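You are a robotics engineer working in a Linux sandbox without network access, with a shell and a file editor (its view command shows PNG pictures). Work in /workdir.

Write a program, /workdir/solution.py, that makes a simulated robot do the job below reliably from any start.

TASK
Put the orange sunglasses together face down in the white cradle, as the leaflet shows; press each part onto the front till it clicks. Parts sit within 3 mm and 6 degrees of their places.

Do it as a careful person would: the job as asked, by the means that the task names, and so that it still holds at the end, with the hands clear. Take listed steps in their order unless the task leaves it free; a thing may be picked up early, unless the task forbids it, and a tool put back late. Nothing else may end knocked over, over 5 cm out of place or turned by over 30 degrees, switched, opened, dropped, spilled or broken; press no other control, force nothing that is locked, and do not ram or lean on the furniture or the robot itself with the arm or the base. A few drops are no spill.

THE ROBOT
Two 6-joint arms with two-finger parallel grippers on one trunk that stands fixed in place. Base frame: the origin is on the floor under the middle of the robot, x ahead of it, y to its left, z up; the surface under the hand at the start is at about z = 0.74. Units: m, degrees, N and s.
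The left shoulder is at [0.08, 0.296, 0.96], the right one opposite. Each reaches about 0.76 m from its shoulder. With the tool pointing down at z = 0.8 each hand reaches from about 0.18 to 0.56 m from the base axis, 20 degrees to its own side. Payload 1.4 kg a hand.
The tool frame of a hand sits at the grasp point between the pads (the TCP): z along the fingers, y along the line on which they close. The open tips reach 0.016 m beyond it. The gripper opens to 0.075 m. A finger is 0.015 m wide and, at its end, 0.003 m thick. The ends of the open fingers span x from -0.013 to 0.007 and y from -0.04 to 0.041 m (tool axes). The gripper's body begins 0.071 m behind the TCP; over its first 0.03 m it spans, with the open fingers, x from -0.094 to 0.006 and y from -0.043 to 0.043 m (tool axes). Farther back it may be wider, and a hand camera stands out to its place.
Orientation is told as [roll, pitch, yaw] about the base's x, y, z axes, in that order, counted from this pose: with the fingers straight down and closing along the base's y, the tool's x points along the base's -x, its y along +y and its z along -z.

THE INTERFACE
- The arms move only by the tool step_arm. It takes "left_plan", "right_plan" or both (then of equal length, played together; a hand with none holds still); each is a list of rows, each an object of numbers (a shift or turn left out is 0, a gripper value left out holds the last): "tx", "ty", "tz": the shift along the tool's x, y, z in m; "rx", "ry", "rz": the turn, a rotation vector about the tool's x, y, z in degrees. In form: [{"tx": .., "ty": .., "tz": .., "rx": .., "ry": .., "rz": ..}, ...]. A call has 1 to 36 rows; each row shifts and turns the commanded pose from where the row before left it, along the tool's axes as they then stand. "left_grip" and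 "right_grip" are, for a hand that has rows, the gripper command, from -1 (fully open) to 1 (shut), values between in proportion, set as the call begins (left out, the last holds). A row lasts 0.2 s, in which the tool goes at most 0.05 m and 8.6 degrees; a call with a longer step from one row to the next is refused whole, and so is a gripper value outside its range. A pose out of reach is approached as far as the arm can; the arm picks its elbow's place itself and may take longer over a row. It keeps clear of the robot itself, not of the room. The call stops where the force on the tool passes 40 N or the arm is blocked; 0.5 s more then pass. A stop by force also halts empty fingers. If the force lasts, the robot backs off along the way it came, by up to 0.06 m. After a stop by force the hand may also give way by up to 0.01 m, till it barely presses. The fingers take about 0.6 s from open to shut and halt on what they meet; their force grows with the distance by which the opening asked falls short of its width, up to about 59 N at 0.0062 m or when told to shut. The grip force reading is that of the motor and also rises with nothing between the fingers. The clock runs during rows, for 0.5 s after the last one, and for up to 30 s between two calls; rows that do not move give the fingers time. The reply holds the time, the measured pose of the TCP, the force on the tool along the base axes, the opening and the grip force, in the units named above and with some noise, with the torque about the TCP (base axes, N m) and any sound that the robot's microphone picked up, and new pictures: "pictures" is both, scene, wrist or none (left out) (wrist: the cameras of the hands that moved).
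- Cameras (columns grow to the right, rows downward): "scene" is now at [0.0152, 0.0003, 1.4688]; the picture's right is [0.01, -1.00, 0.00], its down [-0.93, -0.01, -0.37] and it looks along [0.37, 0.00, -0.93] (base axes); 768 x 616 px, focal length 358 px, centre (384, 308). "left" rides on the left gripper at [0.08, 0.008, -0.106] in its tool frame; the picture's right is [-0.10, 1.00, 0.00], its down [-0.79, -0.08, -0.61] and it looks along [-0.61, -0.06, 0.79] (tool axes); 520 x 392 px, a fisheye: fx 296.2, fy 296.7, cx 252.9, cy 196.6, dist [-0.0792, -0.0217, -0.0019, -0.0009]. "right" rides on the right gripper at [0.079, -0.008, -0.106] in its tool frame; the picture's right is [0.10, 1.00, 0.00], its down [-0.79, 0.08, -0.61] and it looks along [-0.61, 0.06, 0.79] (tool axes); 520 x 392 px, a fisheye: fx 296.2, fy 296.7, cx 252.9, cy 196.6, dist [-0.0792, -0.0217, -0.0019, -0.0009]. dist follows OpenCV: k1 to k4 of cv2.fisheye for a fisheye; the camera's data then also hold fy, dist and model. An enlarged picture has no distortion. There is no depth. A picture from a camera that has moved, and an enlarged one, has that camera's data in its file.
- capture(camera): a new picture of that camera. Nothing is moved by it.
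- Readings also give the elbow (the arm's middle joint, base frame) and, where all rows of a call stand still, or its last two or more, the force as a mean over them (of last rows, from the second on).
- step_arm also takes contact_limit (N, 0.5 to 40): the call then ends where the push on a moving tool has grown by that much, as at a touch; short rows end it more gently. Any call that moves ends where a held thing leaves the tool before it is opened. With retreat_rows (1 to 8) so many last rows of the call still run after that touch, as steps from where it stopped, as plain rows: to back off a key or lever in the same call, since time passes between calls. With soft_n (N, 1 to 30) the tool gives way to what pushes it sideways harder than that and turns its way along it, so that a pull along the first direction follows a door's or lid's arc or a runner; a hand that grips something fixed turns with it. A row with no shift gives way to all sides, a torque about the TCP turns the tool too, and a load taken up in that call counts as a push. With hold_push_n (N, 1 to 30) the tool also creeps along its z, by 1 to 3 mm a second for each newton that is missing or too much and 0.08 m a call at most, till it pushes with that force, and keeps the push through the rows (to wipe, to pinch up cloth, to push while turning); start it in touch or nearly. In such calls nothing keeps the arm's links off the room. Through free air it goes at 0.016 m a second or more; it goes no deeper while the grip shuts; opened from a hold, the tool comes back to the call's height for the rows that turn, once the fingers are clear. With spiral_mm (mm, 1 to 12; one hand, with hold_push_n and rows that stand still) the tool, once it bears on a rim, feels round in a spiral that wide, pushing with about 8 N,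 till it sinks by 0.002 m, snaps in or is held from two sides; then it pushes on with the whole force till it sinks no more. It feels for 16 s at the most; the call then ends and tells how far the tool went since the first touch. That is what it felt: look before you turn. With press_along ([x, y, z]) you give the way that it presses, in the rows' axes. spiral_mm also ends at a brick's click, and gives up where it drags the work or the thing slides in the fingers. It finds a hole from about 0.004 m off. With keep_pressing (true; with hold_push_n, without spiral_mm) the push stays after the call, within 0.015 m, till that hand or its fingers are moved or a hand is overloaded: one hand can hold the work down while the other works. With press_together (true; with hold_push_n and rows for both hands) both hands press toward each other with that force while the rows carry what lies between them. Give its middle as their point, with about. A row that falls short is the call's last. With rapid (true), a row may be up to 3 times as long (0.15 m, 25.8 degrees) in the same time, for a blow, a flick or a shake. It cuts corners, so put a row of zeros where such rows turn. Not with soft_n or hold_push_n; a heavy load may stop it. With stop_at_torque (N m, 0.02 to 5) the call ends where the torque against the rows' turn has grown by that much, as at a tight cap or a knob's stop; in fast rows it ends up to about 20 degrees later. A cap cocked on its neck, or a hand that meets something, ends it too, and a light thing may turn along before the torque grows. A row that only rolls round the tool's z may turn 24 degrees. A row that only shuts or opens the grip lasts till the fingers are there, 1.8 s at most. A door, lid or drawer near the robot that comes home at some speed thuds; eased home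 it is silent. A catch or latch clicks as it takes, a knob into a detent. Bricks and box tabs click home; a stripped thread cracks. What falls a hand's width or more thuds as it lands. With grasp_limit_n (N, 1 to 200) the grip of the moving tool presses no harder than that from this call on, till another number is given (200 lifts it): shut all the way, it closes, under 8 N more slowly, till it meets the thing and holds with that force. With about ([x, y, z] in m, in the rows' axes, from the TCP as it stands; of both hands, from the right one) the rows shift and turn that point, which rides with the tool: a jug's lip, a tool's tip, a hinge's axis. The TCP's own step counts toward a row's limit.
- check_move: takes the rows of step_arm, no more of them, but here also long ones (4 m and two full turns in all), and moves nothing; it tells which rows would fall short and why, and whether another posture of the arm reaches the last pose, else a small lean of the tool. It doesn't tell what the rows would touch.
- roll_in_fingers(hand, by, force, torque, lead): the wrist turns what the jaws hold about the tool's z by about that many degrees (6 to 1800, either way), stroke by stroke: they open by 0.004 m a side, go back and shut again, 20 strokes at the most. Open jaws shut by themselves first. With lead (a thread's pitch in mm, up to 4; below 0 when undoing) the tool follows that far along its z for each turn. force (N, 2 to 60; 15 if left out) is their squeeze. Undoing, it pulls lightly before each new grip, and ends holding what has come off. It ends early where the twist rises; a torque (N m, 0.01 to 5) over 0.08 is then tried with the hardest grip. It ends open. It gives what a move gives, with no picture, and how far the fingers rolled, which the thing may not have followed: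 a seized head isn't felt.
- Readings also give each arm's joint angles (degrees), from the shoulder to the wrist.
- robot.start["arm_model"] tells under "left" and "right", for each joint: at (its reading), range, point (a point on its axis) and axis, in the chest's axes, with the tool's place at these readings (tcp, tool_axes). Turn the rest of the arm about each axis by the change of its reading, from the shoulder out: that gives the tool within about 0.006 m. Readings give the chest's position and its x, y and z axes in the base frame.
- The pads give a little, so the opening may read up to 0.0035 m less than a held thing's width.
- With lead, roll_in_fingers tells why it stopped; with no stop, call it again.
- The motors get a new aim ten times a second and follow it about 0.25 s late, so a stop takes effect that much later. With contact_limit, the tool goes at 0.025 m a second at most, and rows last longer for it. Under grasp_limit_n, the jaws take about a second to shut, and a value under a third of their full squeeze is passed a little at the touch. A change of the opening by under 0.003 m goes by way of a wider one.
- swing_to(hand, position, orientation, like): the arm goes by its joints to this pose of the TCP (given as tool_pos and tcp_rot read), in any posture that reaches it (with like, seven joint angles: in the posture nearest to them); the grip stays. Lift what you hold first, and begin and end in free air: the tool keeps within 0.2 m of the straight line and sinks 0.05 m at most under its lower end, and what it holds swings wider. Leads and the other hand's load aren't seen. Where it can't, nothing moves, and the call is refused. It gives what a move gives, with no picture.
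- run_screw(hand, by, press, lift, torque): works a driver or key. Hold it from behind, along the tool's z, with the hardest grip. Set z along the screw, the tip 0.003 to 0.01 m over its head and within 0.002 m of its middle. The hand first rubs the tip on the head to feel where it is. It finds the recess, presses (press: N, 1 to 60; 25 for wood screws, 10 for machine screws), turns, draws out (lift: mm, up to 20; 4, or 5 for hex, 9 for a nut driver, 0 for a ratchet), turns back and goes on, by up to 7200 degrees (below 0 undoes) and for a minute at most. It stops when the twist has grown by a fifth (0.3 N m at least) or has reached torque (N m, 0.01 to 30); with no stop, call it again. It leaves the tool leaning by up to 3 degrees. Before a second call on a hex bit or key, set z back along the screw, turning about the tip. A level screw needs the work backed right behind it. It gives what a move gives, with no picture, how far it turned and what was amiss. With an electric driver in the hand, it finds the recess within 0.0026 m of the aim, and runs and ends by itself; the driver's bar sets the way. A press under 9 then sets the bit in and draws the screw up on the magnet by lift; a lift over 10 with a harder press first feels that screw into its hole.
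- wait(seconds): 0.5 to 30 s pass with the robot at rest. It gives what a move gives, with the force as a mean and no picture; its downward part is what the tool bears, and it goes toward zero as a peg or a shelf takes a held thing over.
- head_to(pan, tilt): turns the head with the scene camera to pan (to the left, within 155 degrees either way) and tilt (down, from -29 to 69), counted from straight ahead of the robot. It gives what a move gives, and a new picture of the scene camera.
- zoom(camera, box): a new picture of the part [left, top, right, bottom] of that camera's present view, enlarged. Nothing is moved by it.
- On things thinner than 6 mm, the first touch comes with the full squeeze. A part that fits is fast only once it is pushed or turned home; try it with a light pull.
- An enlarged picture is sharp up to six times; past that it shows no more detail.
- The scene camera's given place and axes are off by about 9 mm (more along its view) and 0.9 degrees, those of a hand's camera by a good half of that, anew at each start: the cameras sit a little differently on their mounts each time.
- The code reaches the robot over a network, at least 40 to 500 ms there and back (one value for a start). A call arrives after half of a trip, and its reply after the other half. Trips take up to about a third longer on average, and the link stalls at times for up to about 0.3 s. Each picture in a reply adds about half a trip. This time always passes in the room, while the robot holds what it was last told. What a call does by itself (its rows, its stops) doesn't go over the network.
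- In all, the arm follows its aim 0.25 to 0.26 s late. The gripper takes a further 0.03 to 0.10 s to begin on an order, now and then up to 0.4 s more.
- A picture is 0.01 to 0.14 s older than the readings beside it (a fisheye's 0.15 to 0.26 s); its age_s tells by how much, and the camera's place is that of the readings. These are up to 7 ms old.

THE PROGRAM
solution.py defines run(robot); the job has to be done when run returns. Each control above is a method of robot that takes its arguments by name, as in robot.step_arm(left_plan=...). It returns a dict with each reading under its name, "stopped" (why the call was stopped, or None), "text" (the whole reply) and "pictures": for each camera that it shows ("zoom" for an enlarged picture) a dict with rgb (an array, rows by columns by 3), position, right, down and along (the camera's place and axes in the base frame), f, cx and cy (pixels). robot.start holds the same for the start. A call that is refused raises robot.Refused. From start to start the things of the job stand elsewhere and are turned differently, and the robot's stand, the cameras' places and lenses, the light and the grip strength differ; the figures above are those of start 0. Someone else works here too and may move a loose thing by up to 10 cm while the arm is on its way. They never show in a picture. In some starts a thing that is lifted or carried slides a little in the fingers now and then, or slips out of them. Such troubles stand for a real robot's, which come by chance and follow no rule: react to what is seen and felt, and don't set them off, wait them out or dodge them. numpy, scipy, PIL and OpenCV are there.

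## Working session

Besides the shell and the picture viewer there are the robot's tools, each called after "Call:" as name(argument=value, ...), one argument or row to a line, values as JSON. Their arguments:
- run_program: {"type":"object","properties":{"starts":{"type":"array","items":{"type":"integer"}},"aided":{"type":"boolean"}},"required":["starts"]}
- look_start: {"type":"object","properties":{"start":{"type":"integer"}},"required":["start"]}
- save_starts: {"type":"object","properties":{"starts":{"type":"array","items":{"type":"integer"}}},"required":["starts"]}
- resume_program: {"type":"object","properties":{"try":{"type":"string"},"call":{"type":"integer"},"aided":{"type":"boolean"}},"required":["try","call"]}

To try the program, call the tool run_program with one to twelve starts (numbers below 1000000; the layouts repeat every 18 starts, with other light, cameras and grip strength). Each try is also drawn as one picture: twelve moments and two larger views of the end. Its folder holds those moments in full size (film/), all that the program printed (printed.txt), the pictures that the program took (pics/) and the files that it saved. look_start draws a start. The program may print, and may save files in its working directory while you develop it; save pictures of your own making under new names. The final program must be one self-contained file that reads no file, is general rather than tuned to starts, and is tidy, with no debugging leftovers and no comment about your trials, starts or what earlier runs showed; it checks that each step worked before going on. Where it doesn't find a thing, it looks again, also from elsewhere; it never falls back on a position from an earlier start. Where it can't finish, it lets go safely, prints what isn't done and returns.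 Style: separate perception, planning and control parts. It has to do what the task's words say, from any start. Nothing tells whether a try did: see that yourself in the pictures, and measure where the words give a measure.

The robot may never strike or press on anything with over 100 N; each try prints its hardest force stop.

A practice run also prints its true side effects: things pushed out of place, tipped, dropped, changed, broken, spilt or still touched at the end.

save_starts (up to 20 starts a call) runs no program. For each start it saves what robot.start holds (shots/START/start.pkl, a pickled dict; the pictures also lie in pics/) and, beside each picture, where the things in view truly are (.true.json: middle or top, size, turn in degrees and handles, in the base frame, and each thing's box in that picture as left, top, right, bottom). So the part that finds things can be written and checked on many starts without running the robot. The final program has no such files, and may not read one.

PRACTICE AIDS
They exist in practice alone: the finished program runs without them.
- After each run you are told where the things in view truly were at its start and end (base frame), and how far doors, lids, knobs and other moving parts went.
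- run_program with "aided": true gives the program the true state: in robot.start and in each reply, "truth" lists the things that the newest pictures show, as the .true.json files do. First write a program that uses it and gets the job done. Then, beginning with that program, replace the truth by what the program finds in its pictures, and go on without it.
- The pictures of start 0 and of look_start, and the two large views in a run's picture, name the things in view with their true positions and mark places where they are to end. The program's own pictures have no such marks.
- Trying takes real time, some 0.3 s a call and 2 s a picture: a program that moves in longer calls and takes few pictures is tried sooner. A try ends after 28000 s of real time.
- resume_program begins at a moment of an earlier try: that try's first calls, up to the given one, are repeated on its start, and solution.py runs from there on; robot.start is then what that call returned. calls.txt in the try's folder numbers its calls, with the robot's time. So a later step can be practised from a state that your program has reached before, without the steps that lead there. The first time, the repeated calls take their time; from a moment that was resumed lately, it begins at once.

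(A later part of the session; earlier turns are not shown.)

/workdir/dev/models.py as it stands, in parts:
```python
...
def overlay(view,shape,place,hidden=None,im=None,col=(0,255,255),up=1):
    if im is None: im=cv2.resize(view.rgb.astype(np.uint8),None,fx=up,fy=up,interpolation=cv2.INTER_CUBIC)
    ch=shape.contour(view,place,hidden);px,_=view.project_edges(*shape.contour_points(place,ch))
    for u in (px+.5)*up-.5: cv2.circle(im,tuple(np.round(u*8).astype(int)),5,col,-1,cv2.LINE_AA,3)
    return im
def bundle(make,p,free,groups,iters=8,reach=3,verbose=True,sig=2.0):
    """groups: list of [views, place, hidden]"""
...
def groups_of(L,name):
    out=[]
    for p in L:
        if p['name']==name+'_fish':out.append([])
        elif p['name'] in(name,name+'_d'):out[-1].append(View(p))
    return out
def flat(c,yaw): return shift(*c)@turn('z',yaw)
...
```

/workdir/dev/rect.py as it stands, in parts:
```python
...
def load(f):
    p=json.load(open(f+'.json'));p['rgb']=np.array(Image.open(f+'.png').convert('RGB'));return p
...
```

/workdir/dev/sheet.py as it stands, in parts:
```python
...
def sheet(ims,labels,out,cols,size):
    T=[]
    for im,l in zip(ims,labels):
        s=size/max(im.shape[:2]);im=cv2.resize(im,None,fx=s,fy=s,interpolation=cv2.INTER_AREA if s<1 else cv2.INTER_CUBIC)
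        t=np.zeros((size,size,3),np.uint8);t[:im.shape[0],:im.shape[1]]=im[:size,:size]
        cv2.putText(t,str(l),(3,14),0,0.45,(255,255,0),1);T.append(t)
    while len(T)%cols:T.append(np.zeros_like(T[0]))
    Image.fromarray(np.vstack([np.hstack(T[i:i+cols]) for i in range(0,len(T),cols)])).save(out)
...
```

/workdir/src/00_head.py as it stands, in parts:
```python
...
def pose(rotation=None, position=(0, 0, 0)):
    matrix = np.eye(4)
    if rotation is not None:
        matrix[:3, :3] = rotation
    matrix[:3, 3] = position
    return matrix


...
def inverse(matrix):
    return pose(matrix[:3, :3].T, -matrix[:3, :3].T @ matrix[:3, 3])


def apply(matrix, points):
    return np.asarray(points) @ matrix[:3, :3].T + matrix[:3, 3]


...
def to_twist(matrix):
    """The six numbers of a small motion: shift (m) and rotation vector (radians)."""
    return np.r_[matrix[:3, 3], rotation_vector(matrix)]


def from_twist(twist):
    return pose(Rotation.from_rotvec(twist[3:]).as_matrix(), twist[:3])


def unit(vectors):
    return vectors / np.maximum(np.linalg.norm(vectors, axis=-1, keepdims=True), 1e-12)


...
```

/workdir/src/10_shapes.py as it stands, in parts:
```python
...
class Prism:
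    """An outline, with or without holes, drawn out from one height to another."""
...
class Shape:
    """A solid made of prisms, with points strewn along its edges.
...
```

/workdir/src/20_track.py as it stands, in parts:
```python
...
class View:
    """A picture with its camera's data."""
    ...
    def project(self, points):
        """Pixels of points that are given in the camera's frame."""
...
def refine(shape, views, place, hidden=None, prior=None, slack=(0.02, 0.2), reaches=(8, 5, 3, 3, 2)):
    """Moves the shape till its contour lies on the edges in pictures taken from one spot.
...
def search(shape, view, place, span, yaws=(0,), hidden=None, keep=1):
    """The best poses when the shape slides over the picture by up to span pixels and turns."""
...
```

```bash
cd /workdir && cat dev/base0.py && cat dev/sheet.py && cat tile.py && cat solution.py | tail -60
```

```text
import numpy as np, pickle, os, time
from scipy.spatial.transform import Rotation as Rot
R0=np.diag([-1.,1,-1])
def rpy(r,p,y): return Rot.from_euler('xyz',[r,p,y],degrees=True).as_matrix()@R0
def T_(R,p):
    T=np.eye(4);T[:3,:3]=R;T[:3,3]=p;return T
LOG=[]
class Arm:
    def __init__(s,robot,side):
        s.robot=robot;s.side=side;s.r=robot.start;s.cmd=s.meas()
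    def meas(s):
        return T_(rpy(*s.r[s.side+'_tcp_rot']),s.r[s.side+'_tool_pos'])
    def rows(s,A,B,step=0.04,turn=7.5):
        D=np.linalg.inv(A)@B
        rv=Rot.from_matrix(D[:3,:3]).as_rotvec()
        n=max(1,int(np.ceil(max(np.linalg.norm(D[:3,3])/step,np.degrees(np.linalg.norm(rv))/turn))))
        out=[]
        for i in range(n):
            t=Rot.from_rotvec(rv*i/n).as_matrix().T@D[:3,3]/n
            out.append(dict(zip(('tx','ty','tz','rx','ry','rz'),map(float,[*t,*np.degrees(rv/n)]))))
        return out
    def call(s,rows,grip=None,**k):
        a={s.side+'_plan':rows}
        if grip is not None:a[s.side+'_grip']=grip
        s.r=s.robot.step_arm(**a,**k);return s.r
    def go(s,T,step=0.04,**k):
        s.call(s.rows(s.cmd,T,step),**k);s.cmd=T.copy()
        s.show()
    def show(s,tag=''):
        M=s.meas();e=(M[:3,3]-s.cmd[:3,3])*1e3;er=np.degrees(Rot.from_matrix(M[:3,:3]@s.cmd[:3,:3].T).as_rotvec())
        print(tag,s.side,'t',s.r['time_s'],'pos',np.round(M[:3,3]*1e3,1),'err',np.round(e,1),np.round(er,1),'F',s.r[s.side+'_ft_force'],'q',s.r[s.side+'_joint angles'],s.r['stopped'] or '')
def snap(robot,name,cam,box=None,extra=None):
    r=robot.zoom(camera=cam,box=[float(b) for b in box]) if box is not None else robot.capture(camera=cam)
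    p=dict(list(r['pictures'].values())[0]);p['name']=name;p['cam']=cam;p['extra']=extra;p['truth']=r.get('truth')
    LOG.append(p);return p
def save(): pickle.dump(LOG,open('log.pkl','wb'))
class Kin:
    def __init__(s,start,side):
        m=start['arm_model'][side];k=[0,1,3,4,5,6];c=np.array(start['chest position']);A=np.array(start['chest axes']).T
        s.at=np.array(m['at'])[k];s.rng=np.array(m['range'])[k]
        s.pt=np.array(m['point'])[k]@A.T+c;s.ax=np.array(m['axis'])[k]@A.T;s.ax/=np.linalg.norm(s.ax,axis=1)[:,None]
        s.T0=T_(Rot.from_matrix(A@np.array(m['tool_axes']).T).as_matrix(),A@np.array(m['tcp'])+c)
    def fk(s,q):
        T=np.eye(4);ax=[];pt=[]
        Rs=Rot.from_rotvec(s.ax*np.radians(q-s.at)[:,None]).as_matrix()
        for i in range(6):
            ax.append(T[:3,:3]@s.ax[i]);pt.append(T[:3,:3]@s.pt[i]+T[:3,3])
            T=T@T_(Rs[i],s.pt[i]-Rs[i]@s.pt[i])
        T=T@s.T0;ax=np.array(ax)
        return T,np.vstack([np.cross(ax,T[:3,3]-np.array(pt)).T,ax.T])
    def ik(s,G,q=None):
        q=s.at.copy() if q is None else q.copy()
        for _ in range(60):
            T,J=s.fk(q);e=np.r_[G[:3,3]-T[:3,3],Rot.from_matrix(G[:3,:3]@T[:3,:3].T).as_rotvec()]
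            if np.abs(e).max()<2e-4:return q
            d=np.degrees(np.linalg.solve(J.T@J+1e-5*np.eye(6),J.T@e));d*=min(1,20/np.abs(d).max())
            q=np.clip(q+d,s.rng[:,0]+2,s.rng[:,1]-2)
        return None
def cam_T(p):
    return T_(Rot.from_matrix(np.array([p['right'],p['down'],p['along']]).T).as_matrix(),p['position'])
def fish(p,X):
    X=np.atleast_2d(X);r=np.hypot(X[:,0],X[:,1]);th=np.arctan2(r,X[:,2]);k=p['dist']
    d=th*(1+k[0]*th**2+k[1]*th**4+k[2]*th**6+k[3]*th**8)/np.maximum(r,1e-9)
    return np.c_[p['cx']+p['f']*X[:,0]*d,p['cy']+p['fy']*X[:,1]*d]
def path_rows(a,poses):
    rows=[];A=a.cmd
    for B in poses: rows+=a.rows(A,B,0.045,8.0);A=B
    return rows
def joints(a): return np.array(a.r[a.side+'_joint angles'])[[0,1,3,4,5,6]]
def travel(a,K,G,settle=4,lift=0.86):
    q0=K.ik(a.cmd,joints(a));q1=K.ik(G,np.array([0,30,80,50,90,0.]))
    if q0 is None:q0=joints(a)
    n=max(2,int(np.ceil(max(np.abs(q1-q0).max()/6,np.linalg.norm(G[:3,3]-a.cmd[:3,3])/0.03))))
    poses=[K.fk(q0+(q1-q0)*i/n)[0] for i in range(1,n)]+[G]
    rows=path_rows(a,poses)+[{}]*settle
    while rows:
        a.call(rows[:36]);rows=rows[36:]
        if a.r['stopped']:print('STOP',a.r['stopped'])
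    a.cmd=G.copy()
import sys,pickle,numpy as np,cv2
from PIL import Image
def sheet(ims,labels,out,cols,size):
    T=[]
    for im,l in zip(ims,labels):
        s=size/max(im.shape[:2]);im=cv2.resize(im,None,fx=s,fy=s,interpolation=cv2.INTER_AREA if s<1 else cv2.INTER_CUBIC)
        t=np.zeros((size,size,3),np.uint8);t[:im.shape[0],:im.shape[1]]=im[:size,:size]
        cv2.putText(t,str(l),(3,14),0,0.45,(255,255,0),1);T.append(t)
    while len(T)%cols:T.append(np.zeros_like(T[0]))
    Image.fromarray(np.vstack([np.hstack(T[i:i+cols]) for i in range(0,len(T),cols)])).save(out)
if __name__=='__main__':
    L=pickle.load(open(sys.argv[1],'rb'));cols=int(sys.argv[2]);size=int(sys.argv[3])
    idx=[int(a) for a in sys.argv[4:]] or [i for i,p in enumerate(L) if 'fish' not in p['name']]
    sheet([L[i]['rgb'] for i in idx],[f"{i} {L[i]['name']}" for i in idx],'/workdir/pics/t1.png',cols,size)
import sys
from PIL import Image
def tile(out, cols, files, scale=1.0):
    ims=[Image.open(f).convert('RGB') for f in files]
    ims=[i.resize((int(i.width*scale),int(i.height*scale)),Image.LANCZOS) for i in ims]
    w=max(i.width for i in ims);h=max(i.height for i in ims)
    rows=(len(ims)+cols-1)//cols
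    o=Image.new('RGB',(w*cols,h*rows))
    for k,i in enumerate(ims): o.paste(i,((k%cols)*w,(k//cols)*h))
    o.save(out)
if __name__=='__main__':
    tile(sys.argv[1],int(sys.argv[2]),sys.argv[4:],float(sys.argv[3]))
    r=robot.zoom(camera=cam,box=[float(b) for b in box]) if box is not None else robot.capture(camera=cam)
    p=dict(list(r['pictures'].values())[0]);p['name']=name;p['cam']=cam;p['extra']=extra;p['truth']=r.get('truth')
    LOG.append(p);return p
def save(): pickle.dump(LOG,open('log.pkl','wb'))
class Kin:
    def __init__(s,start,side):
        m=start['arm_model'][side];k=[0,1,3,4,5,6];c=np.array(start['chest position']);A=np.array(start['chest axes']).T
        s.at=np.array(m['at'])[k];s.rng=np.array(m['range'])[k]
        s.pt=np.array(m['point'])[k]@A.T+c;s.ax=np.array(m['axis'])[k]@A.T;s.ax/=np.linalg.norm(s.ax,axis=1)[:,None]
        s.T0=T_(Rot.from_matrix(A@np.array(m['tool_axes']).T).as_matrix(),A@np.array(m['tcp'])+c)
    def fk(s,q):
        T=np.eye(4);ax=[];pt=[]
        Rs=Rot.from_rotvec(s.ax*np.radians(q-s.at)[:,None]).as_matrix()
        for i in range(6):
            ax.append(T[:3,:3]@s.ax[i]);pt.append(T[:3,:3]@s.pt[i]+T[:3,3])
            T=T@T_(Rs[i],s.pt[i]-Rs[i]@s.pt[i])
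        T=T@s.T0;ax=np.array(ax)
        return T,np.vstack([np.cross(ax,T[:3,3]-np.array(pt)).T,ax.T])
    def ik(s,G,q=None):
        q=s.at.copy() if q is None else q.copy()
        for _ in range(60):
            T,J=s.fk(q);e=np.r_[G[:3,3]-T[:3,3],Rot.from_matrix(G[:3,:3]@T[:3,:3].T).as_rotvec()]
            if np.abs(e).max()<2e-4:return q
            d=np.degrees(np.linalg.solve(J.T@J+1e-5*np.eye(6),J.T@e));d*=min(1,20/np.abs(d).max())
            q=np.clip(q+d,s.rng[:,0]+2,s.rng[:,1]-2)
        return None
def cam_T(p):
    return T_(Rot.from_matrix(np.array([p['right'],p['down'],p['along']]).T).as_matrix(),p['position'])
def fish(p,X):
    X=np.atleast_2d(X);r=np.hypot(X[:,0],X[:,1]);th=np.arctan2(r,X[:,2]);k=p['dist']
    d=th*(1+k[0]*th**2+k[1]*th**4+k[2]*th**6+k[3]*th**8)/np.maximum(r,1e-9)
    return np.c_[p['cx']+p['f']*X[:,0]*d,p['cy']+p['fy']*X[:,1]*d]
def path_rows(a,poses):
    rows=[];A=a.cmd
    for B in poses: rows+=a.rows(A,B,0.045,8.0);A=B
    return rows
def joints(a): return np.array(a.r[a.side+'_joint angles'])[[0,1,3,4,5,6]]
def travel(a,K,G,settle=4,lift=0.86):
    q0=K.ik(a.cmd,joints(a));q1=K.ik(G,np.array([0,30,80,50,90,0.]))
    if q0 is None:q0=joints(a)
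    n=max(2,int(np.ceil(max(np.abs(q1-q0).max()/6,np.linalg.norm(G[:3,3]-a.cmd[:3,3])/0.03))))
    poses=[K.fk(q0+(q1-q0)*i/n)[0] for i in range(1,n)]+[G]
    rows=path_rows(a,poses)+[{}]*settle
    while rows:
        a.call(rows[:36]);rows=rows[36:]
        if a.r['stopped']:print('STOP',a.r['stopped'])
    a.cmd=G.copy()
def run(robot):
    L=Arm(robot,'left');K=Kin(robot.start,'left')
    robot.head_to(pan=0,tilt=55)
    P=np.array([0.30,0.0,1.12]);v=P-[0.03,0,1.47];v/=np.linalg.norm(v);z=np.array([0,-1.,0]);z=z+0.0*v
    for sg in(1,-1):
        G=T_(np.c_[np.cross(sg*v,z),sg*v,z],P)
        if K.ik(G,np.array([0,30,80,50,90,0.])) is None: print('no',sg);continue
        L.call([{}]*3,grip=1);travel(L,K,G,8);L.show()
        p=snap(robot,'s','scene');c=np.linalg.inv(cam_T(p))@G@[-.01,0,-.03,1];u=c[:2]/c[2]*p['f']+[p['cx'],p['cy']]
        snap(robot,'sz','scene',[u[0]-130,u[1]-104,u[0]+130,u[1]+104],extra=L.meas())
        snap(robot,'sz','scene',[u[0]-60,u[1]-48,u[0]+60,u[1]+48],extra=L.meas())
        break
    save()
```

View /workdir/start0/pics/000_scene.png

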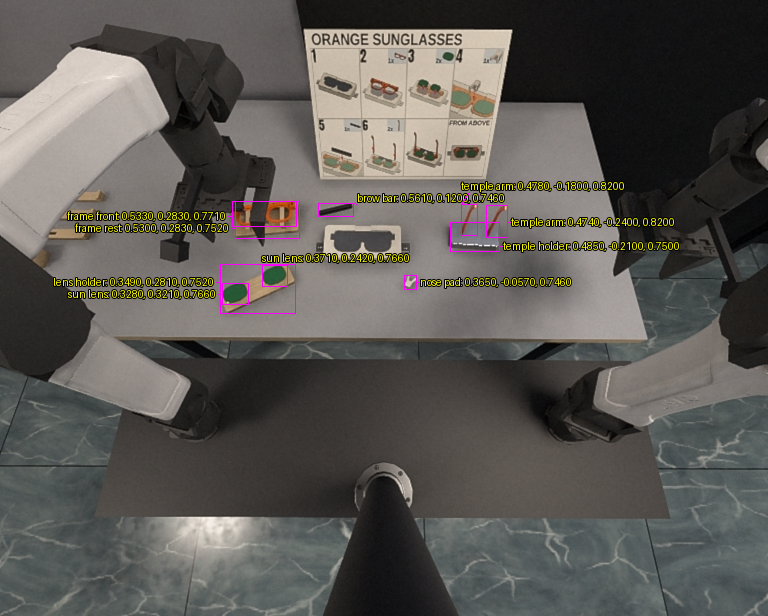

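```bash
cd /workdir && python3 -c "
import pickle
for n in ['front','cradle','lens','bar','pad']:
    d=pickle.load(open(f'dev/{n}.pkl','rb'))
    p=d[0] if isinstance(d,(list,tuple)) else d
    print(n,{k:round(v,2) for k,v in p.items()} if isinstance(p,dict) else type(p))
d=pickle.load(open('dev/cradles.pkl','rb'));print(type(d))
s=pickle.load(open('shots/0/start.pkl','rb'));print(s.keys());print(s['arm_model']['left']);print(s['text'][:1500])
"; cat shots/0/pics/*scene*.true.json | head -c 2500; ls shots/0 shots/0/pics; python3 dev/sheet.py runs/005_start0/log.pkl 4 380 59 60 61 62 63 64 65 66 67 68 69
```

```text
front {'lx': 34.48, 'ra': 30.75, 'rb': 25.36, 'rn': 2.6, 'nx': -0.28, 'ny': 2.09, 'ex0': 0.32, 'ey0': 7.12, 'ey1': 23.01, 'ex': 73.5, 'bx': 66.06, 'by': 31.17, 'br': 7.02, 'ha': 24.02, 'hb': 18.5, 'hn': 2.93, 'z1': 3.3, 'z2': 5.23, 'sa': 24.98, 'sb': 21.23, 'kx': 6.11, 'kz': 14.38, 'px': 21.99, 'py': 25.85, 'pr': 1.8, 'pz': 11.03, 'bev': 0.82}
cradle {'g': 1.09, 'cx': 87.9, 'cy0': -39.78, 'cy1': 46.02, 'cr': 7.87, 'slot': 18.1, 'h': 3.0, 'bev': 0.3}
lens {'a': 26, 'b': 19.77, 'n': 2.77, 'h': 4.27, 'bev': 0.7}
bar {'a': 42.5, 'b': 4.51, 'r': 4.42, 'h': 11.9, 'bev': 0.71}
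pad {'a': 6.45, 'y0': -7.45, 'y1': 7.5, 'r': 1.89, 'h': 13, 'lz': 7, 'fx': 8.73, 'fy': -18.38, 'lr': 2.06, 'sx': 4.61, 'sy': -5, 'bev': 0.5}
<class 'dict'>
dict_keys(['stopped', 'text', 'time_s', 'left_tool_pos', 'left_tcp_rot', 'left_ft_force', 'left_ft_torque', 'left_opening', 'left_grip_force', 'left_joint angles', 'left_elbow', 'right_tool_pos', 'right_tcp_rot', 'right_ft_force', 'right_ft_torque', 'right_opening', 'right_grip_force', 'right_joint angles', 'right_elbow', 'chest position', 'chest axes', 'head pan, tilt', 'pictures', 'arm_model'])
{'at': [12.72, 8.62, 0.0, 91.19, 79.82, 90.31, 12.33], 'range': [[-148.0, 173.0], [-88.0, 118.0], [0.0, 0.0], [2.0, 175.0], [-88.0, 88.0], [2.0, 178.0], [-118.0, 118.0]], 'point': [[0.06, 0.3, -0.0409], [0.0795, 0.2956, 0.0], [0.0795, 0.2956, 0.0], [0.1181, 0.2869, 0.261], [0.3636, 0.2315, 0.2784], [0.4026, 0.2227, 0.2047], [0.3643, 0.2315, 0.1691]], 'axis': [[0.0, 0.0, -1.0], [0.2201, 0.9755, 0.0], [0.0, 0.0, 0.0], [0.2201, 0.9755, 0.0], [0.2201, 0.9755, 0.0], [0.9755, -0.2201, 0.0066], [-0.0076, -0.0038, 1.0]], 'slides': [False, False, False, False, False, False, False], 'tcp': [0.3213, 0.2323, 0.0378], 'tool_axes': [[-1.0, 0.0068, -0.0076], [0.0067, 1.0, 0.0039], [0.0076, 0.0038, -1.0]]}
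time_s: 0.0
left_tool_pos: [0.321, 0.2325, 0.9979]
left_tcp_rot: [0.2, -0.4, -0.4]
left_ft_force: [-0.4, -0.1, 0.1]
left_ft_torque: [0.01, -0.01, 0.0]
left_opening: 0.0751
left_grip_force: 0.1
left_joint angles: [12.7, 8.6, 0.0, 91.2, 79.8, 90.3, 12.3]
left_elbow: [0.1181, 0.2869, 1.2211]
right_tool_pos: [0.2846, -0.4198, 0.9612]
right_tcp_rot: [-0.2, 0.6, -0.6]
right_ft_force: [0.4, -0.3, 0.4]
right_ft_torque: [0.01, 0.0, 0.01]
right_opening: 0.0751
right_grip_force: 0.0
right_joint angles: [-23.9, 5.5, 0.0, 103.2, 71.8, 90.4, -23.3]
right_elbow: [0.101, -0.3179, 1.2228]
chest position: [0.0, -0.0001, 0.96]
chest axes: [[1.0, 0.0004, 0.0], [-0.0004, 1.0, 0.0], [0.0, 0.0, 1.0]]
head pan, tilt: [0.3, 68.3]
{"time_s": 0.0, "things": [{"name": "frame front", "centre": [0.533, 0.283, 0.771], "size": [0.147, 0.056, 0.014], "yaw": -83.0, "tilt": 0, "foot_top_z": [0.764, 0.778], "box": [232, 201, 296, 226]}, {"name": "sun lens", "centre": [0.328, 0.321, 0.766], "size": [0.052, 0.041, 0.004], "yaw": -62.0, "tilt": 0, "foot_top_z": [0.764, 0.768], "box": [222, 283, 248, 304]}, {"name": "sun lens", "centre": [0.371, 0.242, 0.766], "size": [0.052, 0.041, 0.004], "yaw": -62.0, "tilt": 0, "foot_top_z": [0.764, 0.768], "box": [262, 265, 287, 286]}, {"name": "nose pad", "centre": [0.365, -0.057, 0.746], "size": [0.021, 0.028, 0.013], "yaw": 61.0, "tilt": 0, "foot_top_z": [0.74, 0.753], "box": [404, 275, 416, 289]}, {"name": "brow bar", "centre": [0.561, 0.12, 0.746], "size": [0.085, 0.009, 0.012], "yaw": 107.0, "tilt": 0, "foot_top_z": [0.74, 0.752], "box": [318, 203, 353, 216]}, {"name": "temple arm", "centre": [0.478, -0.18, 0.82], "size": [0.005, 0.03, 0.139], "yaw": -94.0, "tilt": 0, "foot_top_z": [0.751, 0.89], "box": [461, 204, 477, 235]}, {"name": "temple arm", "centre": [0.474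, -0.24, 0.82], "size": [0.005, 0.03, 0.139], "yaw": -94.0, "tilt": 0, "foot_top_z": [0.751, 0.89], "box": [486, 205, 507, 237]}, {"name": "lens holder", "centre": [0.349, 0.281, 0.752], "size": [0.16, 0.05, 0.024], "yaw": -62.0, "tilt": 0, "foot_top_z": [0.74, 0.764], "box": [220, 264, 295, 313]}, {"name": "frame rest", "centre": [0.53, 0.283, 0.752], "size": [0.15, 0.08, 0.024], "yaw": -83.0, "tilt": 0, "foot_top_z": [0.74, 0.764], "box": [235, 201, 299, 238]}, {"name": "temple holder", "centre": [0.485, -0.21, 0.75], "size": [0.11, 0.06, 0.02], "yaw": -94.0, "tilt": 0, "foot_top_z": [0.74, 0.76], "box": [450, 222, 499, 251]}]}shots/0:
pics
start.pkl

shots/0/pics:
000_left.json
000_left.png
000_left.true.json
000_right.json
000_right.png
000_right.true.json
000_scene.json
000_scene.png
000_scene.true.json
```

View /workdir/pics/t1.png

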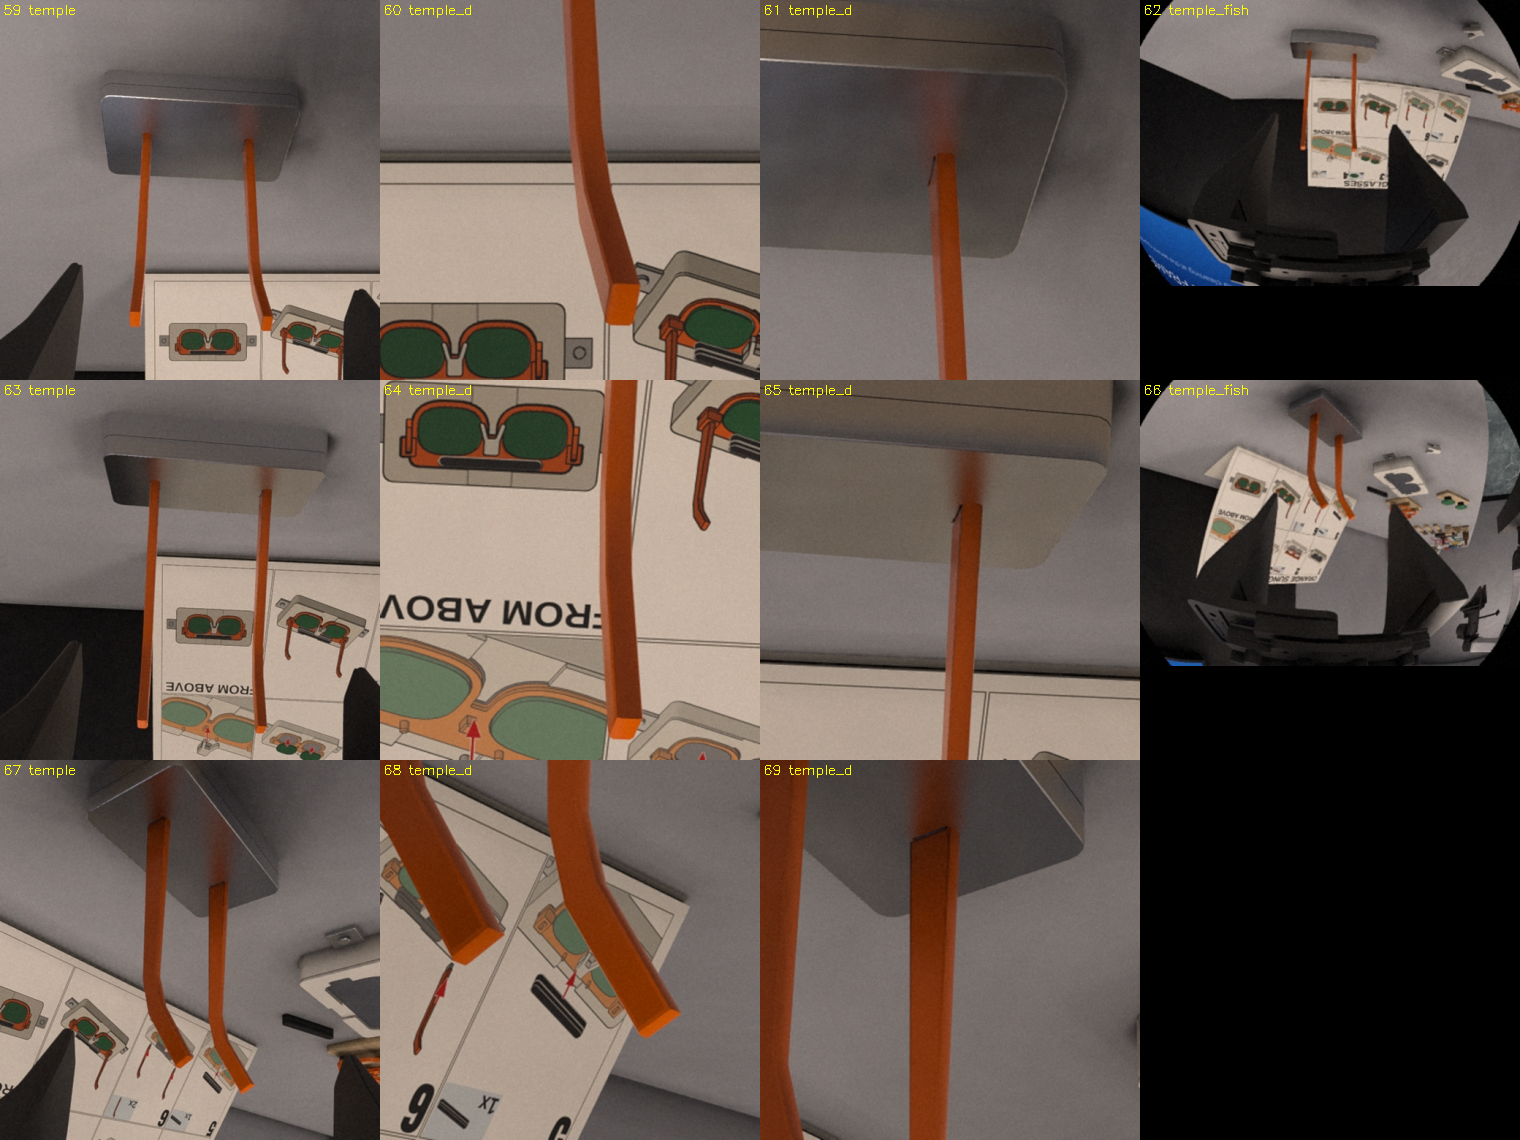

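```bash
cd /workdir && ls runs/003_start0/pics | head -50
```

```text
000_left.json
000_left.png
000_right.json
000_right.png
000_scene.json
000_scene.png
002_zoom.json
002_zoom.png
003_zoom.json
003_zoom.png
004_zoom.json
004_zoom.png
005_zoom.json
005_zoom.png
006_zoom.json
006_zoom.png
007_zoom.json
007_zoom.png
008_zoom.json
008_zoom.png
009_zoom.json
009_zoom.png
010_zoom.json
010_zoom.png
011_zoom.json
011_zoom.png
012_zoom.json
012_zoom.png
013_zoom.json
013_zoom.png
014_zoom.json
014_zoom.png
015_zoom.json
015_zoom.png
016_zoom.json
016_zoom.png
```

```bash
cd /workdir && python3 tile.py pics/t2.png 4 0.5 runs/003_start0/pics/0{02,03,04,05,06,07,08,09,10,11,12,13,14,15,16}_zoom.png
```

```text
(no output)
```

View /workdir/pics/t2.png

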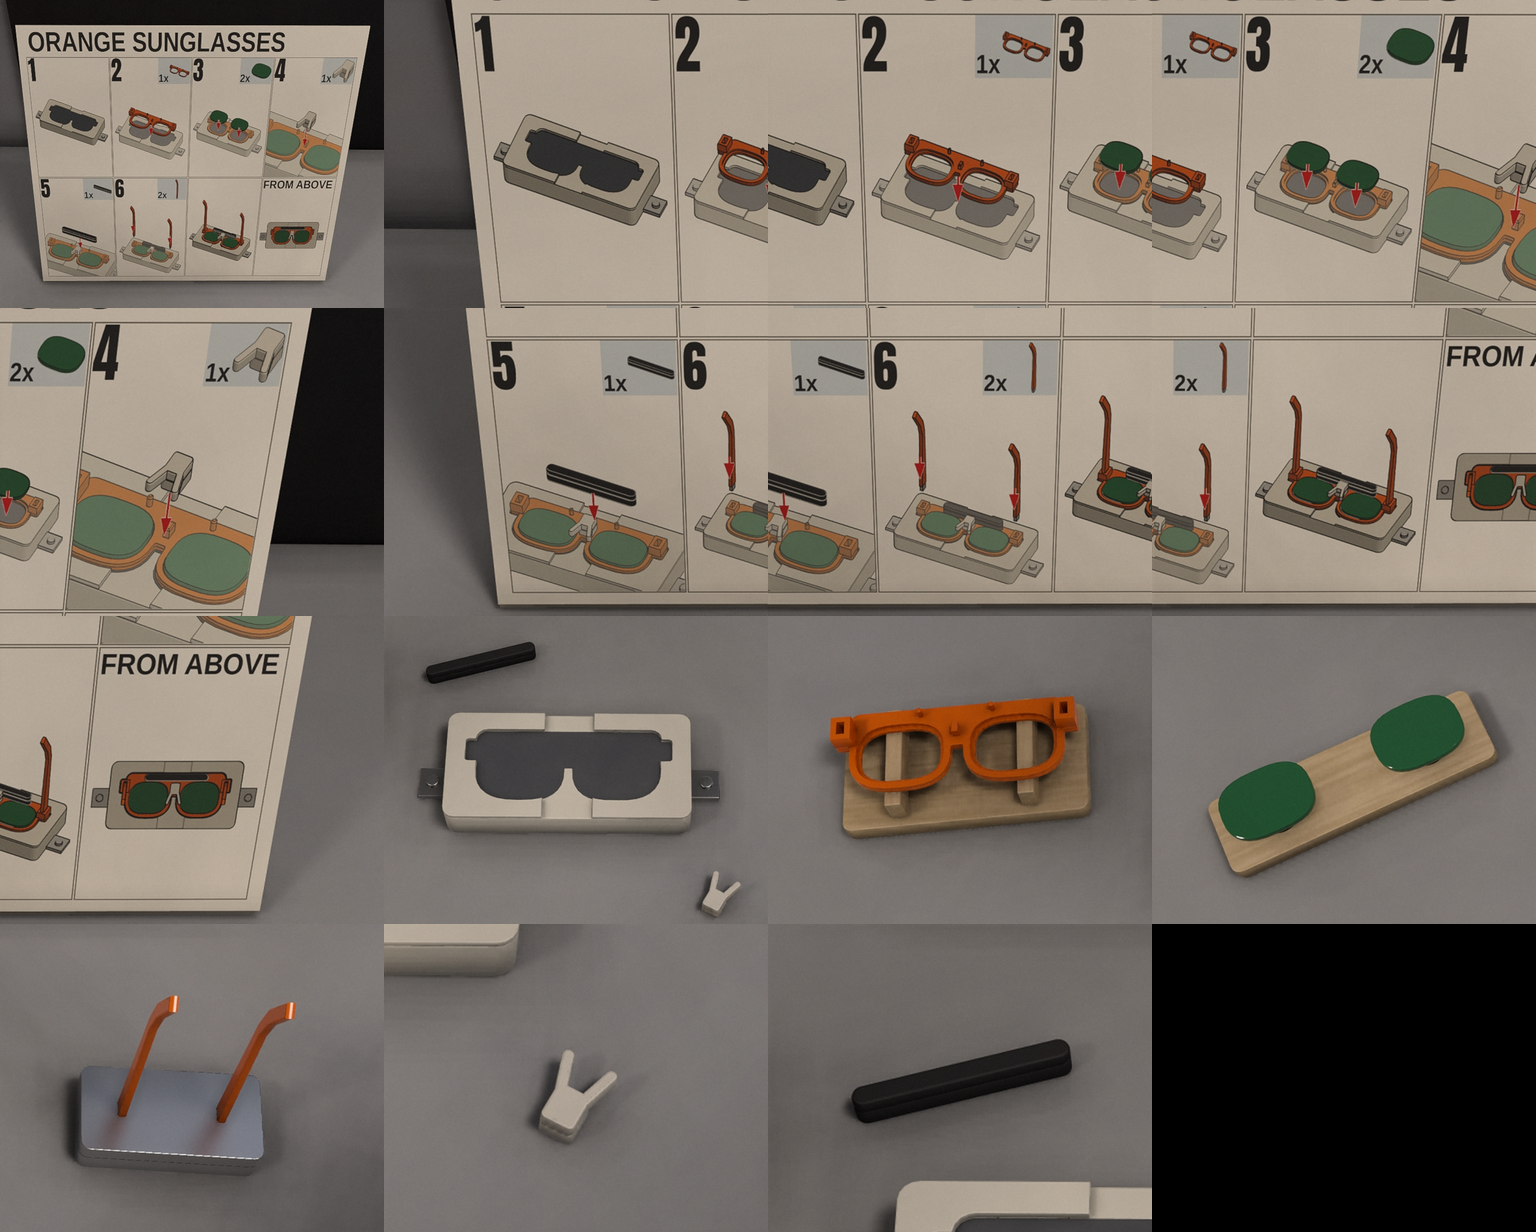

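```bash
cd /workdir && cat >> dev/models.py <<'EOF'
PT=dict(t=2.5,w0=5.5,w1=4.0,kz=100,ty=-20,tz=128,w2=3.5,bev=0.5,gap=30,ky=0)
ON_EDGE=pose(np.array([[0.,0,1],[1,0,0],[0,1,0]]))
def temple_outline(p):
    K=np.array([p['ky'],p['kz']]);T=np.array([p['ty'],p['tz']]);d=unit(T-K);n=np.array([d[1],-d[0]]);m=unit(n+[1,0]);m=m/m[0]
    return np.array([[p['w0'],0],K+m*p['w1'],T+n*p['w2'],T-n*p['w2'],K-m*p['w1'],[-p['w0'],0]])
def temples(p,counts=None):
    return Shape([Prism(temple_outline(p),s*p['gap']-p['t'],s*p['gap']+p['t'],place=ON_EDGE) for s in(1,-1)],'orange',p['bev'],1.0,counts=counts)
EOF
cat > dev/fit4.py <<'EOF'
exec(open('/workdir/dev/models.py').read())
L=pickle.load(open('runs/005_start0/log.pkl','rb'))
G=groups_of(L,'temple')
W=flat((0.4865,-0.2105,0.76),-94)
S=temples(PT);groups=[]
for g in G:
    P=inverse(g[0].camera)@W
    best=None
    for c in search(S,g[0],P,90,(-4,0,4),keep=3):
        f=refine(S,g[:1],c,reaches=(16,12,8,5,3,3),slack=(.02,.05))
        if best is None or f.count>best.count:best=f
    print(best.support,best.count)
    groups.append([g,best.place,None])
import json
j=json.load(open('runs/003_start0/pics/014_zoom.json'));j['rgb']=np.array(Image.open('runs/003_start0/pics/014_zoom.png').convert('RGB'))
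v=View(j);P=inverse(v.camera)@W
f=refine(S,[v],search(S,v,P,90,(-4,0,4))[0],reaches=(16,12,8,5,3,3),slack=(.02,.05));groups.append([[v],f.place,None])
p=PT
for r in(10,6,3):p=bundle(temples,p,['t','w0','w1','kz','ty','tz','w2','bev'],groups,reach=r,sig=5)
pickle.dump(p,open('dev/temple.pkl','wb'));S=temples(p);print(temple_outline(p).round(2))
ims=[overlay(v,S,g[1]) for g in groups for v in g[0]]
for g in groups: print(np.round(to_twist(inverse(W)@g[0][0].camera@g[1])*[1e3,1e3,1e3,57,57,57],1))
sheet(ims,range(len(ims)),'pics/t1.png',5,330)
EOF
python3 dev/fit4.py
```

```text
0.6346801346801347 377
0.7912457912457912 470
0.6734006734006734 400
median |res| [0.76, 0.68, 0.36, 0.56]
t=2.10(0.01) w0=6.02(0.05) w1=3.77(0.04) kz=93.59(0.18) ty=-19.29(0.07) tz=126.80(0.22) w2=4.14(0.03) bev=0.61(0.10)
median |res| [0.59, 0.63, 0.29, 0.41]
t=2.08(0.01) w0=5.79(0.05) w1=3.48(0.05) kz=92.30(0.19) ty=-19.71(0.07) tz=126.09(0.24) w2=4.02(0.03) bev=0.20(0.11)
median |res| [0.46, 0.58, 0.21, 0.28]
t=2.05(0.02) w0=5.62(0.06) w1=3.23(0.05) kz=91.62(0.22) ty=-19.96(0.08) tz=126.01(0.26) w2=3.87(0.04) bev=-0.25(0.13)
[[  5.62   0.  ]
 [  3.23  92.49]
 [-16.61 127.95]
 [-23.3  124.07]
 [ -3.23  90.75]
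 [ -5.62   0.  ]]
[-2.  -2.2  0.   2.5 -2.  -2.3]
[-5.5 -8.3 -2.5 -1.6 -2.2  5.7]
[ 5.  -8.5 -5.1  0.6 -2.2  1.7]
[-2.5 -2.9 -1.  -0.3  0.6  1. ]
```

View /workdir/pics/t1.png

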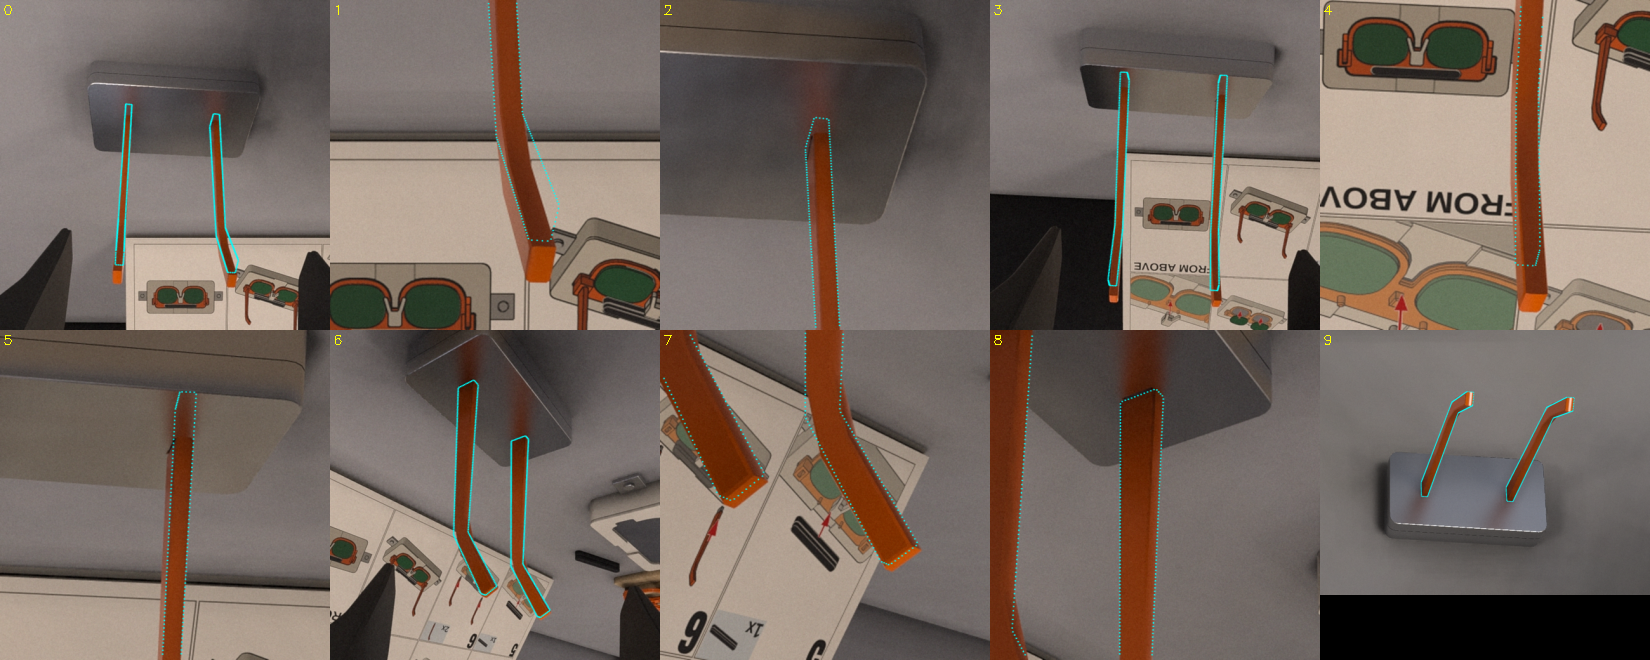

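```bash
cd /workdir && cat > dev/fit4.py <<'EOF'
exec(open('/workdir/dev/models.py').read())
from scipy.optimize import least_squares
L=pickle.load(open('runs/005_start0/log.pkl','rb'))
G=groups_of(L,'temple')
W=flat((0.4865,-0.2105,0.76),-94)
p=dict(PT,t=2.25,w0=5.5,w1=3.7,kz=95,ty=-20,tz=128,w2=3.7,bev=0.3)
S=temples(p);groups=[]
pts=[[(147,133),(249,140),(135,318),(267,323)],[(154,481-380),(266,491-380),(143,724-380),(261,729-380)],[(160,820-760),(220,883-760),(185,1060-760),(247,1087-760)]]
X=np.array([[30,-5.5,0],[-30,-5.5,0],[30,-20,128],[-30,-20,128]])*MM
for g,u in zip(G,pts):
    P=inverse(g[0].camera)@W;u=np.array(u)*520/380
    r=least_squares(lambda t:np.r_[(g[0].project(apply(P@from_twist(t),X))-u).ravel(),t*[50,50,50,10,10,10]],np.zeros(6));print(r.fun[:8].round(1))
    groups.append([g,refine(S,g[:1],P@from_twist(r.x),reaches=(5,3,3)).place,None])
j=json.load(open('runs/003_start0/pics/014_zoom.json'));j['rgb']=np.array(Image.open('runs/003_start0/pics/014_zoom.png').convert('RGB'))
v=View(j);P=inverse(v.camera)@W
f=refine(S,[v],search(S,v,P,90,(-4,0,4))[0],reaches=(16,12,8,5,3,3),slack=(.02,.05));groups.append([[v],f.place,None])
for r in(10,6,3):p=bundle(temples,p,['t','w0','w1','kz','ty','tz','w2','ky'],groups,reach=r,sig=5)
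pickle.dump(p,open('dev/temple.pkl','wb'));S=temples(p);print(temple_outline(p).round(2))
ims=[overlay(v,S,g[1]) for g in groups for v in g[0]]
for g in groups: print(np.round(to_twist(inverse(W)@g[0][0].camera@g[1])*[1e3,1e3,1e3,57,57,57],1))
sheet(ims,range(len(ims)),'pics/t1.png',5,330)
EOF
python3 dev/fit4.py
```

```text
[ 0.2  0.1 -0.2 -0.2 -0.  -0.2  0.1  0.2]
[ 0.3  0.  -0.3 -0.2 -0.  -0.  -0.   0.2]
[ 0.4 -0.1 -0.5  0.2 -0.4  0.2  0.4 -0.2]
median |res| [0.49, 0.76, 1.24, 0.78]
t=2.28(0.01) w0=5.03(0.02) w1=2.84(0.03) kz=91.91(0.27) ty=0.39(1.67) tz=129.04(0.14) w2=4.09(0.04) ky=13.24(1.19)
median |res| [0.33, 0.37, 0.45, 0.32]
t=2.42(0.01) w0=5.21(0.03) w1=2.86(0.03) kz=91.67(0.32) ty=-4.14(2.15) tz=129.50(0.14) w2=3.92(0.04) ky=10.63(1.52)
median |res| [0.23, 0.3, 0.28, 0.13]
t=2.34(0.01) w0=5.69(0.03) w1=3.31(0.03) kz=91.15(0.22) ty=-8.85(2.13) tz=128.78(0.15) w2=3.95(0.02) ky=8.25(1.50)
[[  5.69   0.  ]
 [ 11.56  91.86]
 [ -5.25 130.42]
 [-12.45 127.15]
 [  4.95  90.43]
 [ -5.69   0.  ]]
[-2.1 -1.4  6.7  6.7 -2.2  0.9]
[-6.3 -3.9  6.4  7.2 -1.7  0.3]
[ 6.3 -9.4 -4.3  6.  -2.   1.4]
[-1.6 -0.7 -3.5  5.3  0.4  0.5]
```

View /workdir/pics/t1.png

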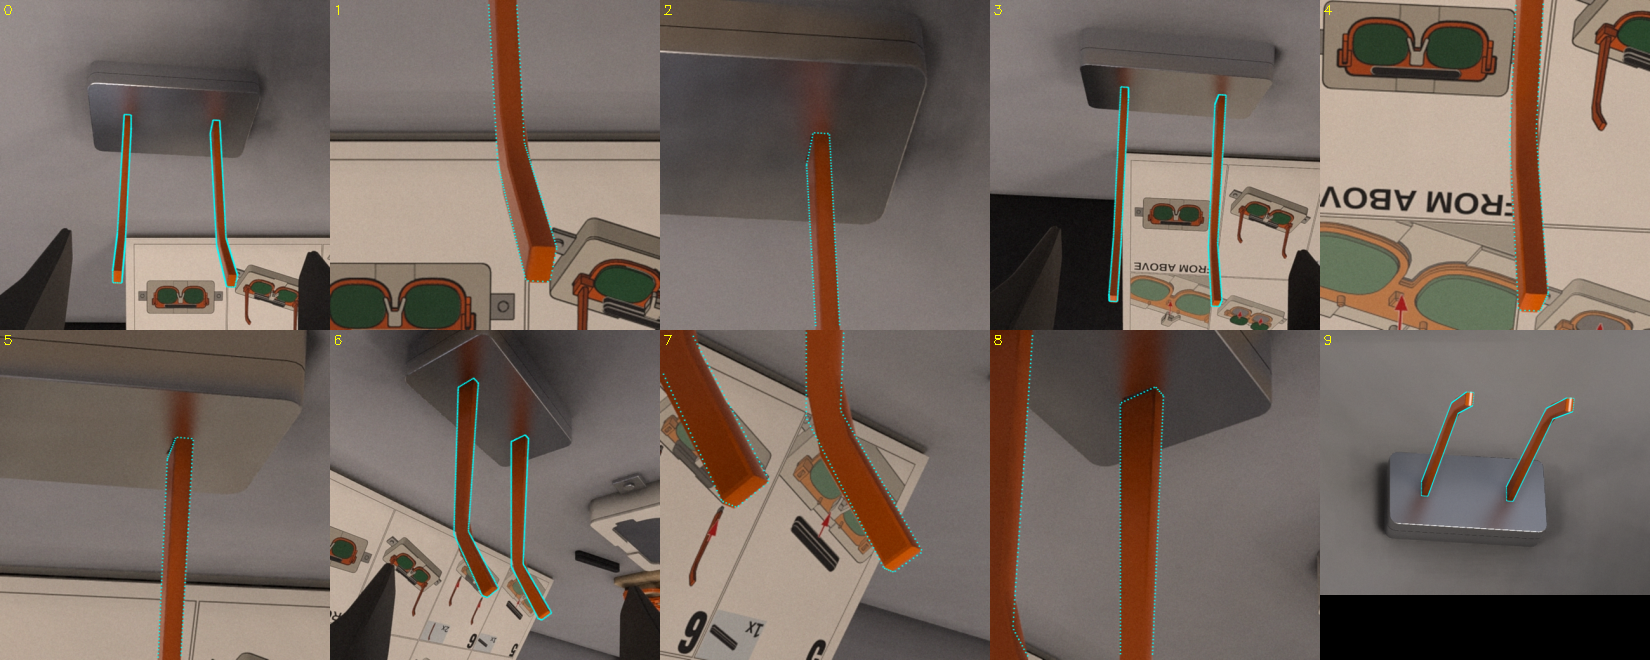

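```bash
cd /workdir && sed -i "s/for r in(10,6,3):p=bundle(temples,p,\['t','w0','w1','kz','ty','tz','w2','ky'\]/for r in(10,6,4,3,2):p=bundle(temples,p,['t','w0','w1','kz','ty','tz','w2']/" dev/fit4.py && python3 dev/fit4.py | tail -13; python3 - <<'EOF'
import json,glob
for s in range(18):
    T=json.load(open(glob.glob(f'/workdir/shots/{s}/pics/*scene.true.json')[0]))['things']
    print(s,' '.join(f"{t['name'].split()[-1][:5]}({t['centre'][0]:.3f},{t['centre'][1]:.3f},{t['yaw']:.0f})" for t in T if t['name'] in('frame front','lens holder','nose pad','brow bar','temple holder')))
import pickle,numpy as np
d=pickle.load(open('/workdir/dev/cradles.pkl','rb'))
print({k:np.round(v[:3,3],3).tolist() if getattr(v,'shape',0)==(4,4) else v for k,v in d.items()})
EOF
```

```text
t=2.33(0.01) w0=5.72(0.02) w1=3.28(0.02) kz=91.76(0.13) ty=-20.66(0.06) tz=127.85(0.13) w2=4.01(0.02)
median |res| [0.24, 0.3, 0.16, 0.17]
t=2.33(0.01) w0=5.72(0.03) w1=3.26(0.02) kz=91.57(0.14) ty=-20.62(0.06) tz=127.64(0.15) w2=4.01(0.03)
[[  5.72   0.  ]
 [  3.26  92.44]
 [-17.14 129.63]
 [-24.1  125.65]
 [ -3.26  90.71]
 [ -5.72   0.  ]]
[-2.1 -1.5  6.5  1.2 -2.3  0.9]
[-6.3 -3.9  6.3  1.9 -1.7  0.1]
[ 5.1 -8.5 -5.1  0.6 -2.2  1.6]
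[-1.6 -0.6 -3.9 -0.1  0.5  0.4]
0 front(0.533,0.283,-83) pad(0.365,-0.057,61) bar(0.561,0.120,107) holde(0.349,0.281,-62) holde(0.485,-0.210,-94)
1 front(0.438,0.137,-70) pad(0.359,-0.325,134) bar(0.248,-0.066,-55) holde(0.227,0.132,-97) holde(0.466,-0.193,-82)
2 front(0.532,0.232,-104) pad(0.314,-0.270,-41) bar(0.466,-0.303,-3) holde(0.311,0.188,-73) holde(0.542,-0.185,-97)
3 front(0.532,0.377,-62) pad(0.554,0.219,28) bar(0.349,-0.093,49) holde(0.362,0.235,-107) holde(0.461,-0.096,-59)
4 front(0.485,0.251,-56) pad(0.348,-0.143,25) bar(0.547,0.054,73) holde(0.254,0.234,-88) holde(0.492,-0.138,-84)
5 front(0.469,0.292,-99) pad(0.298,-0.045,24) bar(0.446,-0.308,77) holde(0.355,0.300,-104) holde(0.406,-0.165,-60)
6 front(0.555,0.397,-108) pad(0.398,-0.165,-68) bar(0.488,0.063,-127) holde(0.399,0.404,-57) holde(0.477,-0.052,-79)
7 front(0.612,0.302,-73) pad(0.608,-0.051,-75) bar(0.419,-0.011,122) holde(0.493,0.333,-101) holde(0.470,-0.211,-79)
8 front(0.440,0.280,-104) pad(0.448,0.031,-121) bar(0.285,-0.198,151) holde(0.235,0.279,-82) holde(0.432,-0.217,-82)
9 front(0.422,0.308,-87) pad(0.211,-0.074,-67) bar(0.446,-0.023,48) holde(0.222,0.278,-95) holde(0.310,-0.205,-96)
10 front(0.578,0.262,-72) pad(0.495,-0.347,16) bar(0.383,-0.209,-134) holde(0.445,0.207,-76)
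11 front(0.528,0.248,-90) pad(0.554,0.130,43) bar(0.322,0.237,-169) holde(0.417,0.369,-99) holde(0.497,-0.102,-108)
12 front(0.446,0.255,-122) pad(0.220,-0.011,178) bar(0.476,-0.071,-128) holde(0.274,0.240,-94) holde(0.381,-0.182,-86)
13 front(0.519,0.207,-80) pad(0.345,-0.060,-49) bar(0.661,-0.301,27) holde(0.334,0.155,-127) holde(0.495,-0.216,-100)
14 front(0.463,0.416,-102) pad(0.254,0.066,-107) bar(0.300,-0.073,141) holde(0.302,0.318,-56) holde(0.450,-0.083,-99)
15 front(0.537,0.211,-93) pad(0.323,0.124,19) bar(0.295,-0.020,-145) holde(0.373,0.266,-114) holde(0.516,-0.141,-73)
16 front(0.508,0.355,-59) pad(0.473,0.143,61) bar(0.302,0.058,-105) holde(0.365,-0.083,-53) holde(0.308,0.326,-111)
17 front(0.406,0.313,-98) pad(0.276,-0.031,0) bar(0.208,-0.241,-147) holde(0.404,-0.157,-117) holde(0.265,0.309,-64)
{0: [0.457, 0.052, 0.761], 1: [0.336, -0.039, 0.76], 2: [0.45, -0.008, 0.767], 3: [0.458, 0.097, 0.757], 4: [0.402, 0.105, 0.758], 5: [0.404, 0.06, 0.765], 6: [0.408, 0.134, 0.759], 7: [0.5, 0.054, 0.755], 8: [0.364, 0.059, 0.764], 9: [0.354, 0.052, 0.769], 10: [0.501, 0.004, 0.761], 11: [0.43, 0.087, 0.758], 12: [0.359, 0.047, 0.75], 13: [0.473, 0.004, 0.768], 14: [0.405, 0.149, 0.761], 15: [0.404, 0.052, 0.765], 16: [0.402, 0.085, 0.761], 17: [0.358, 0.095, 0.769]}
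```

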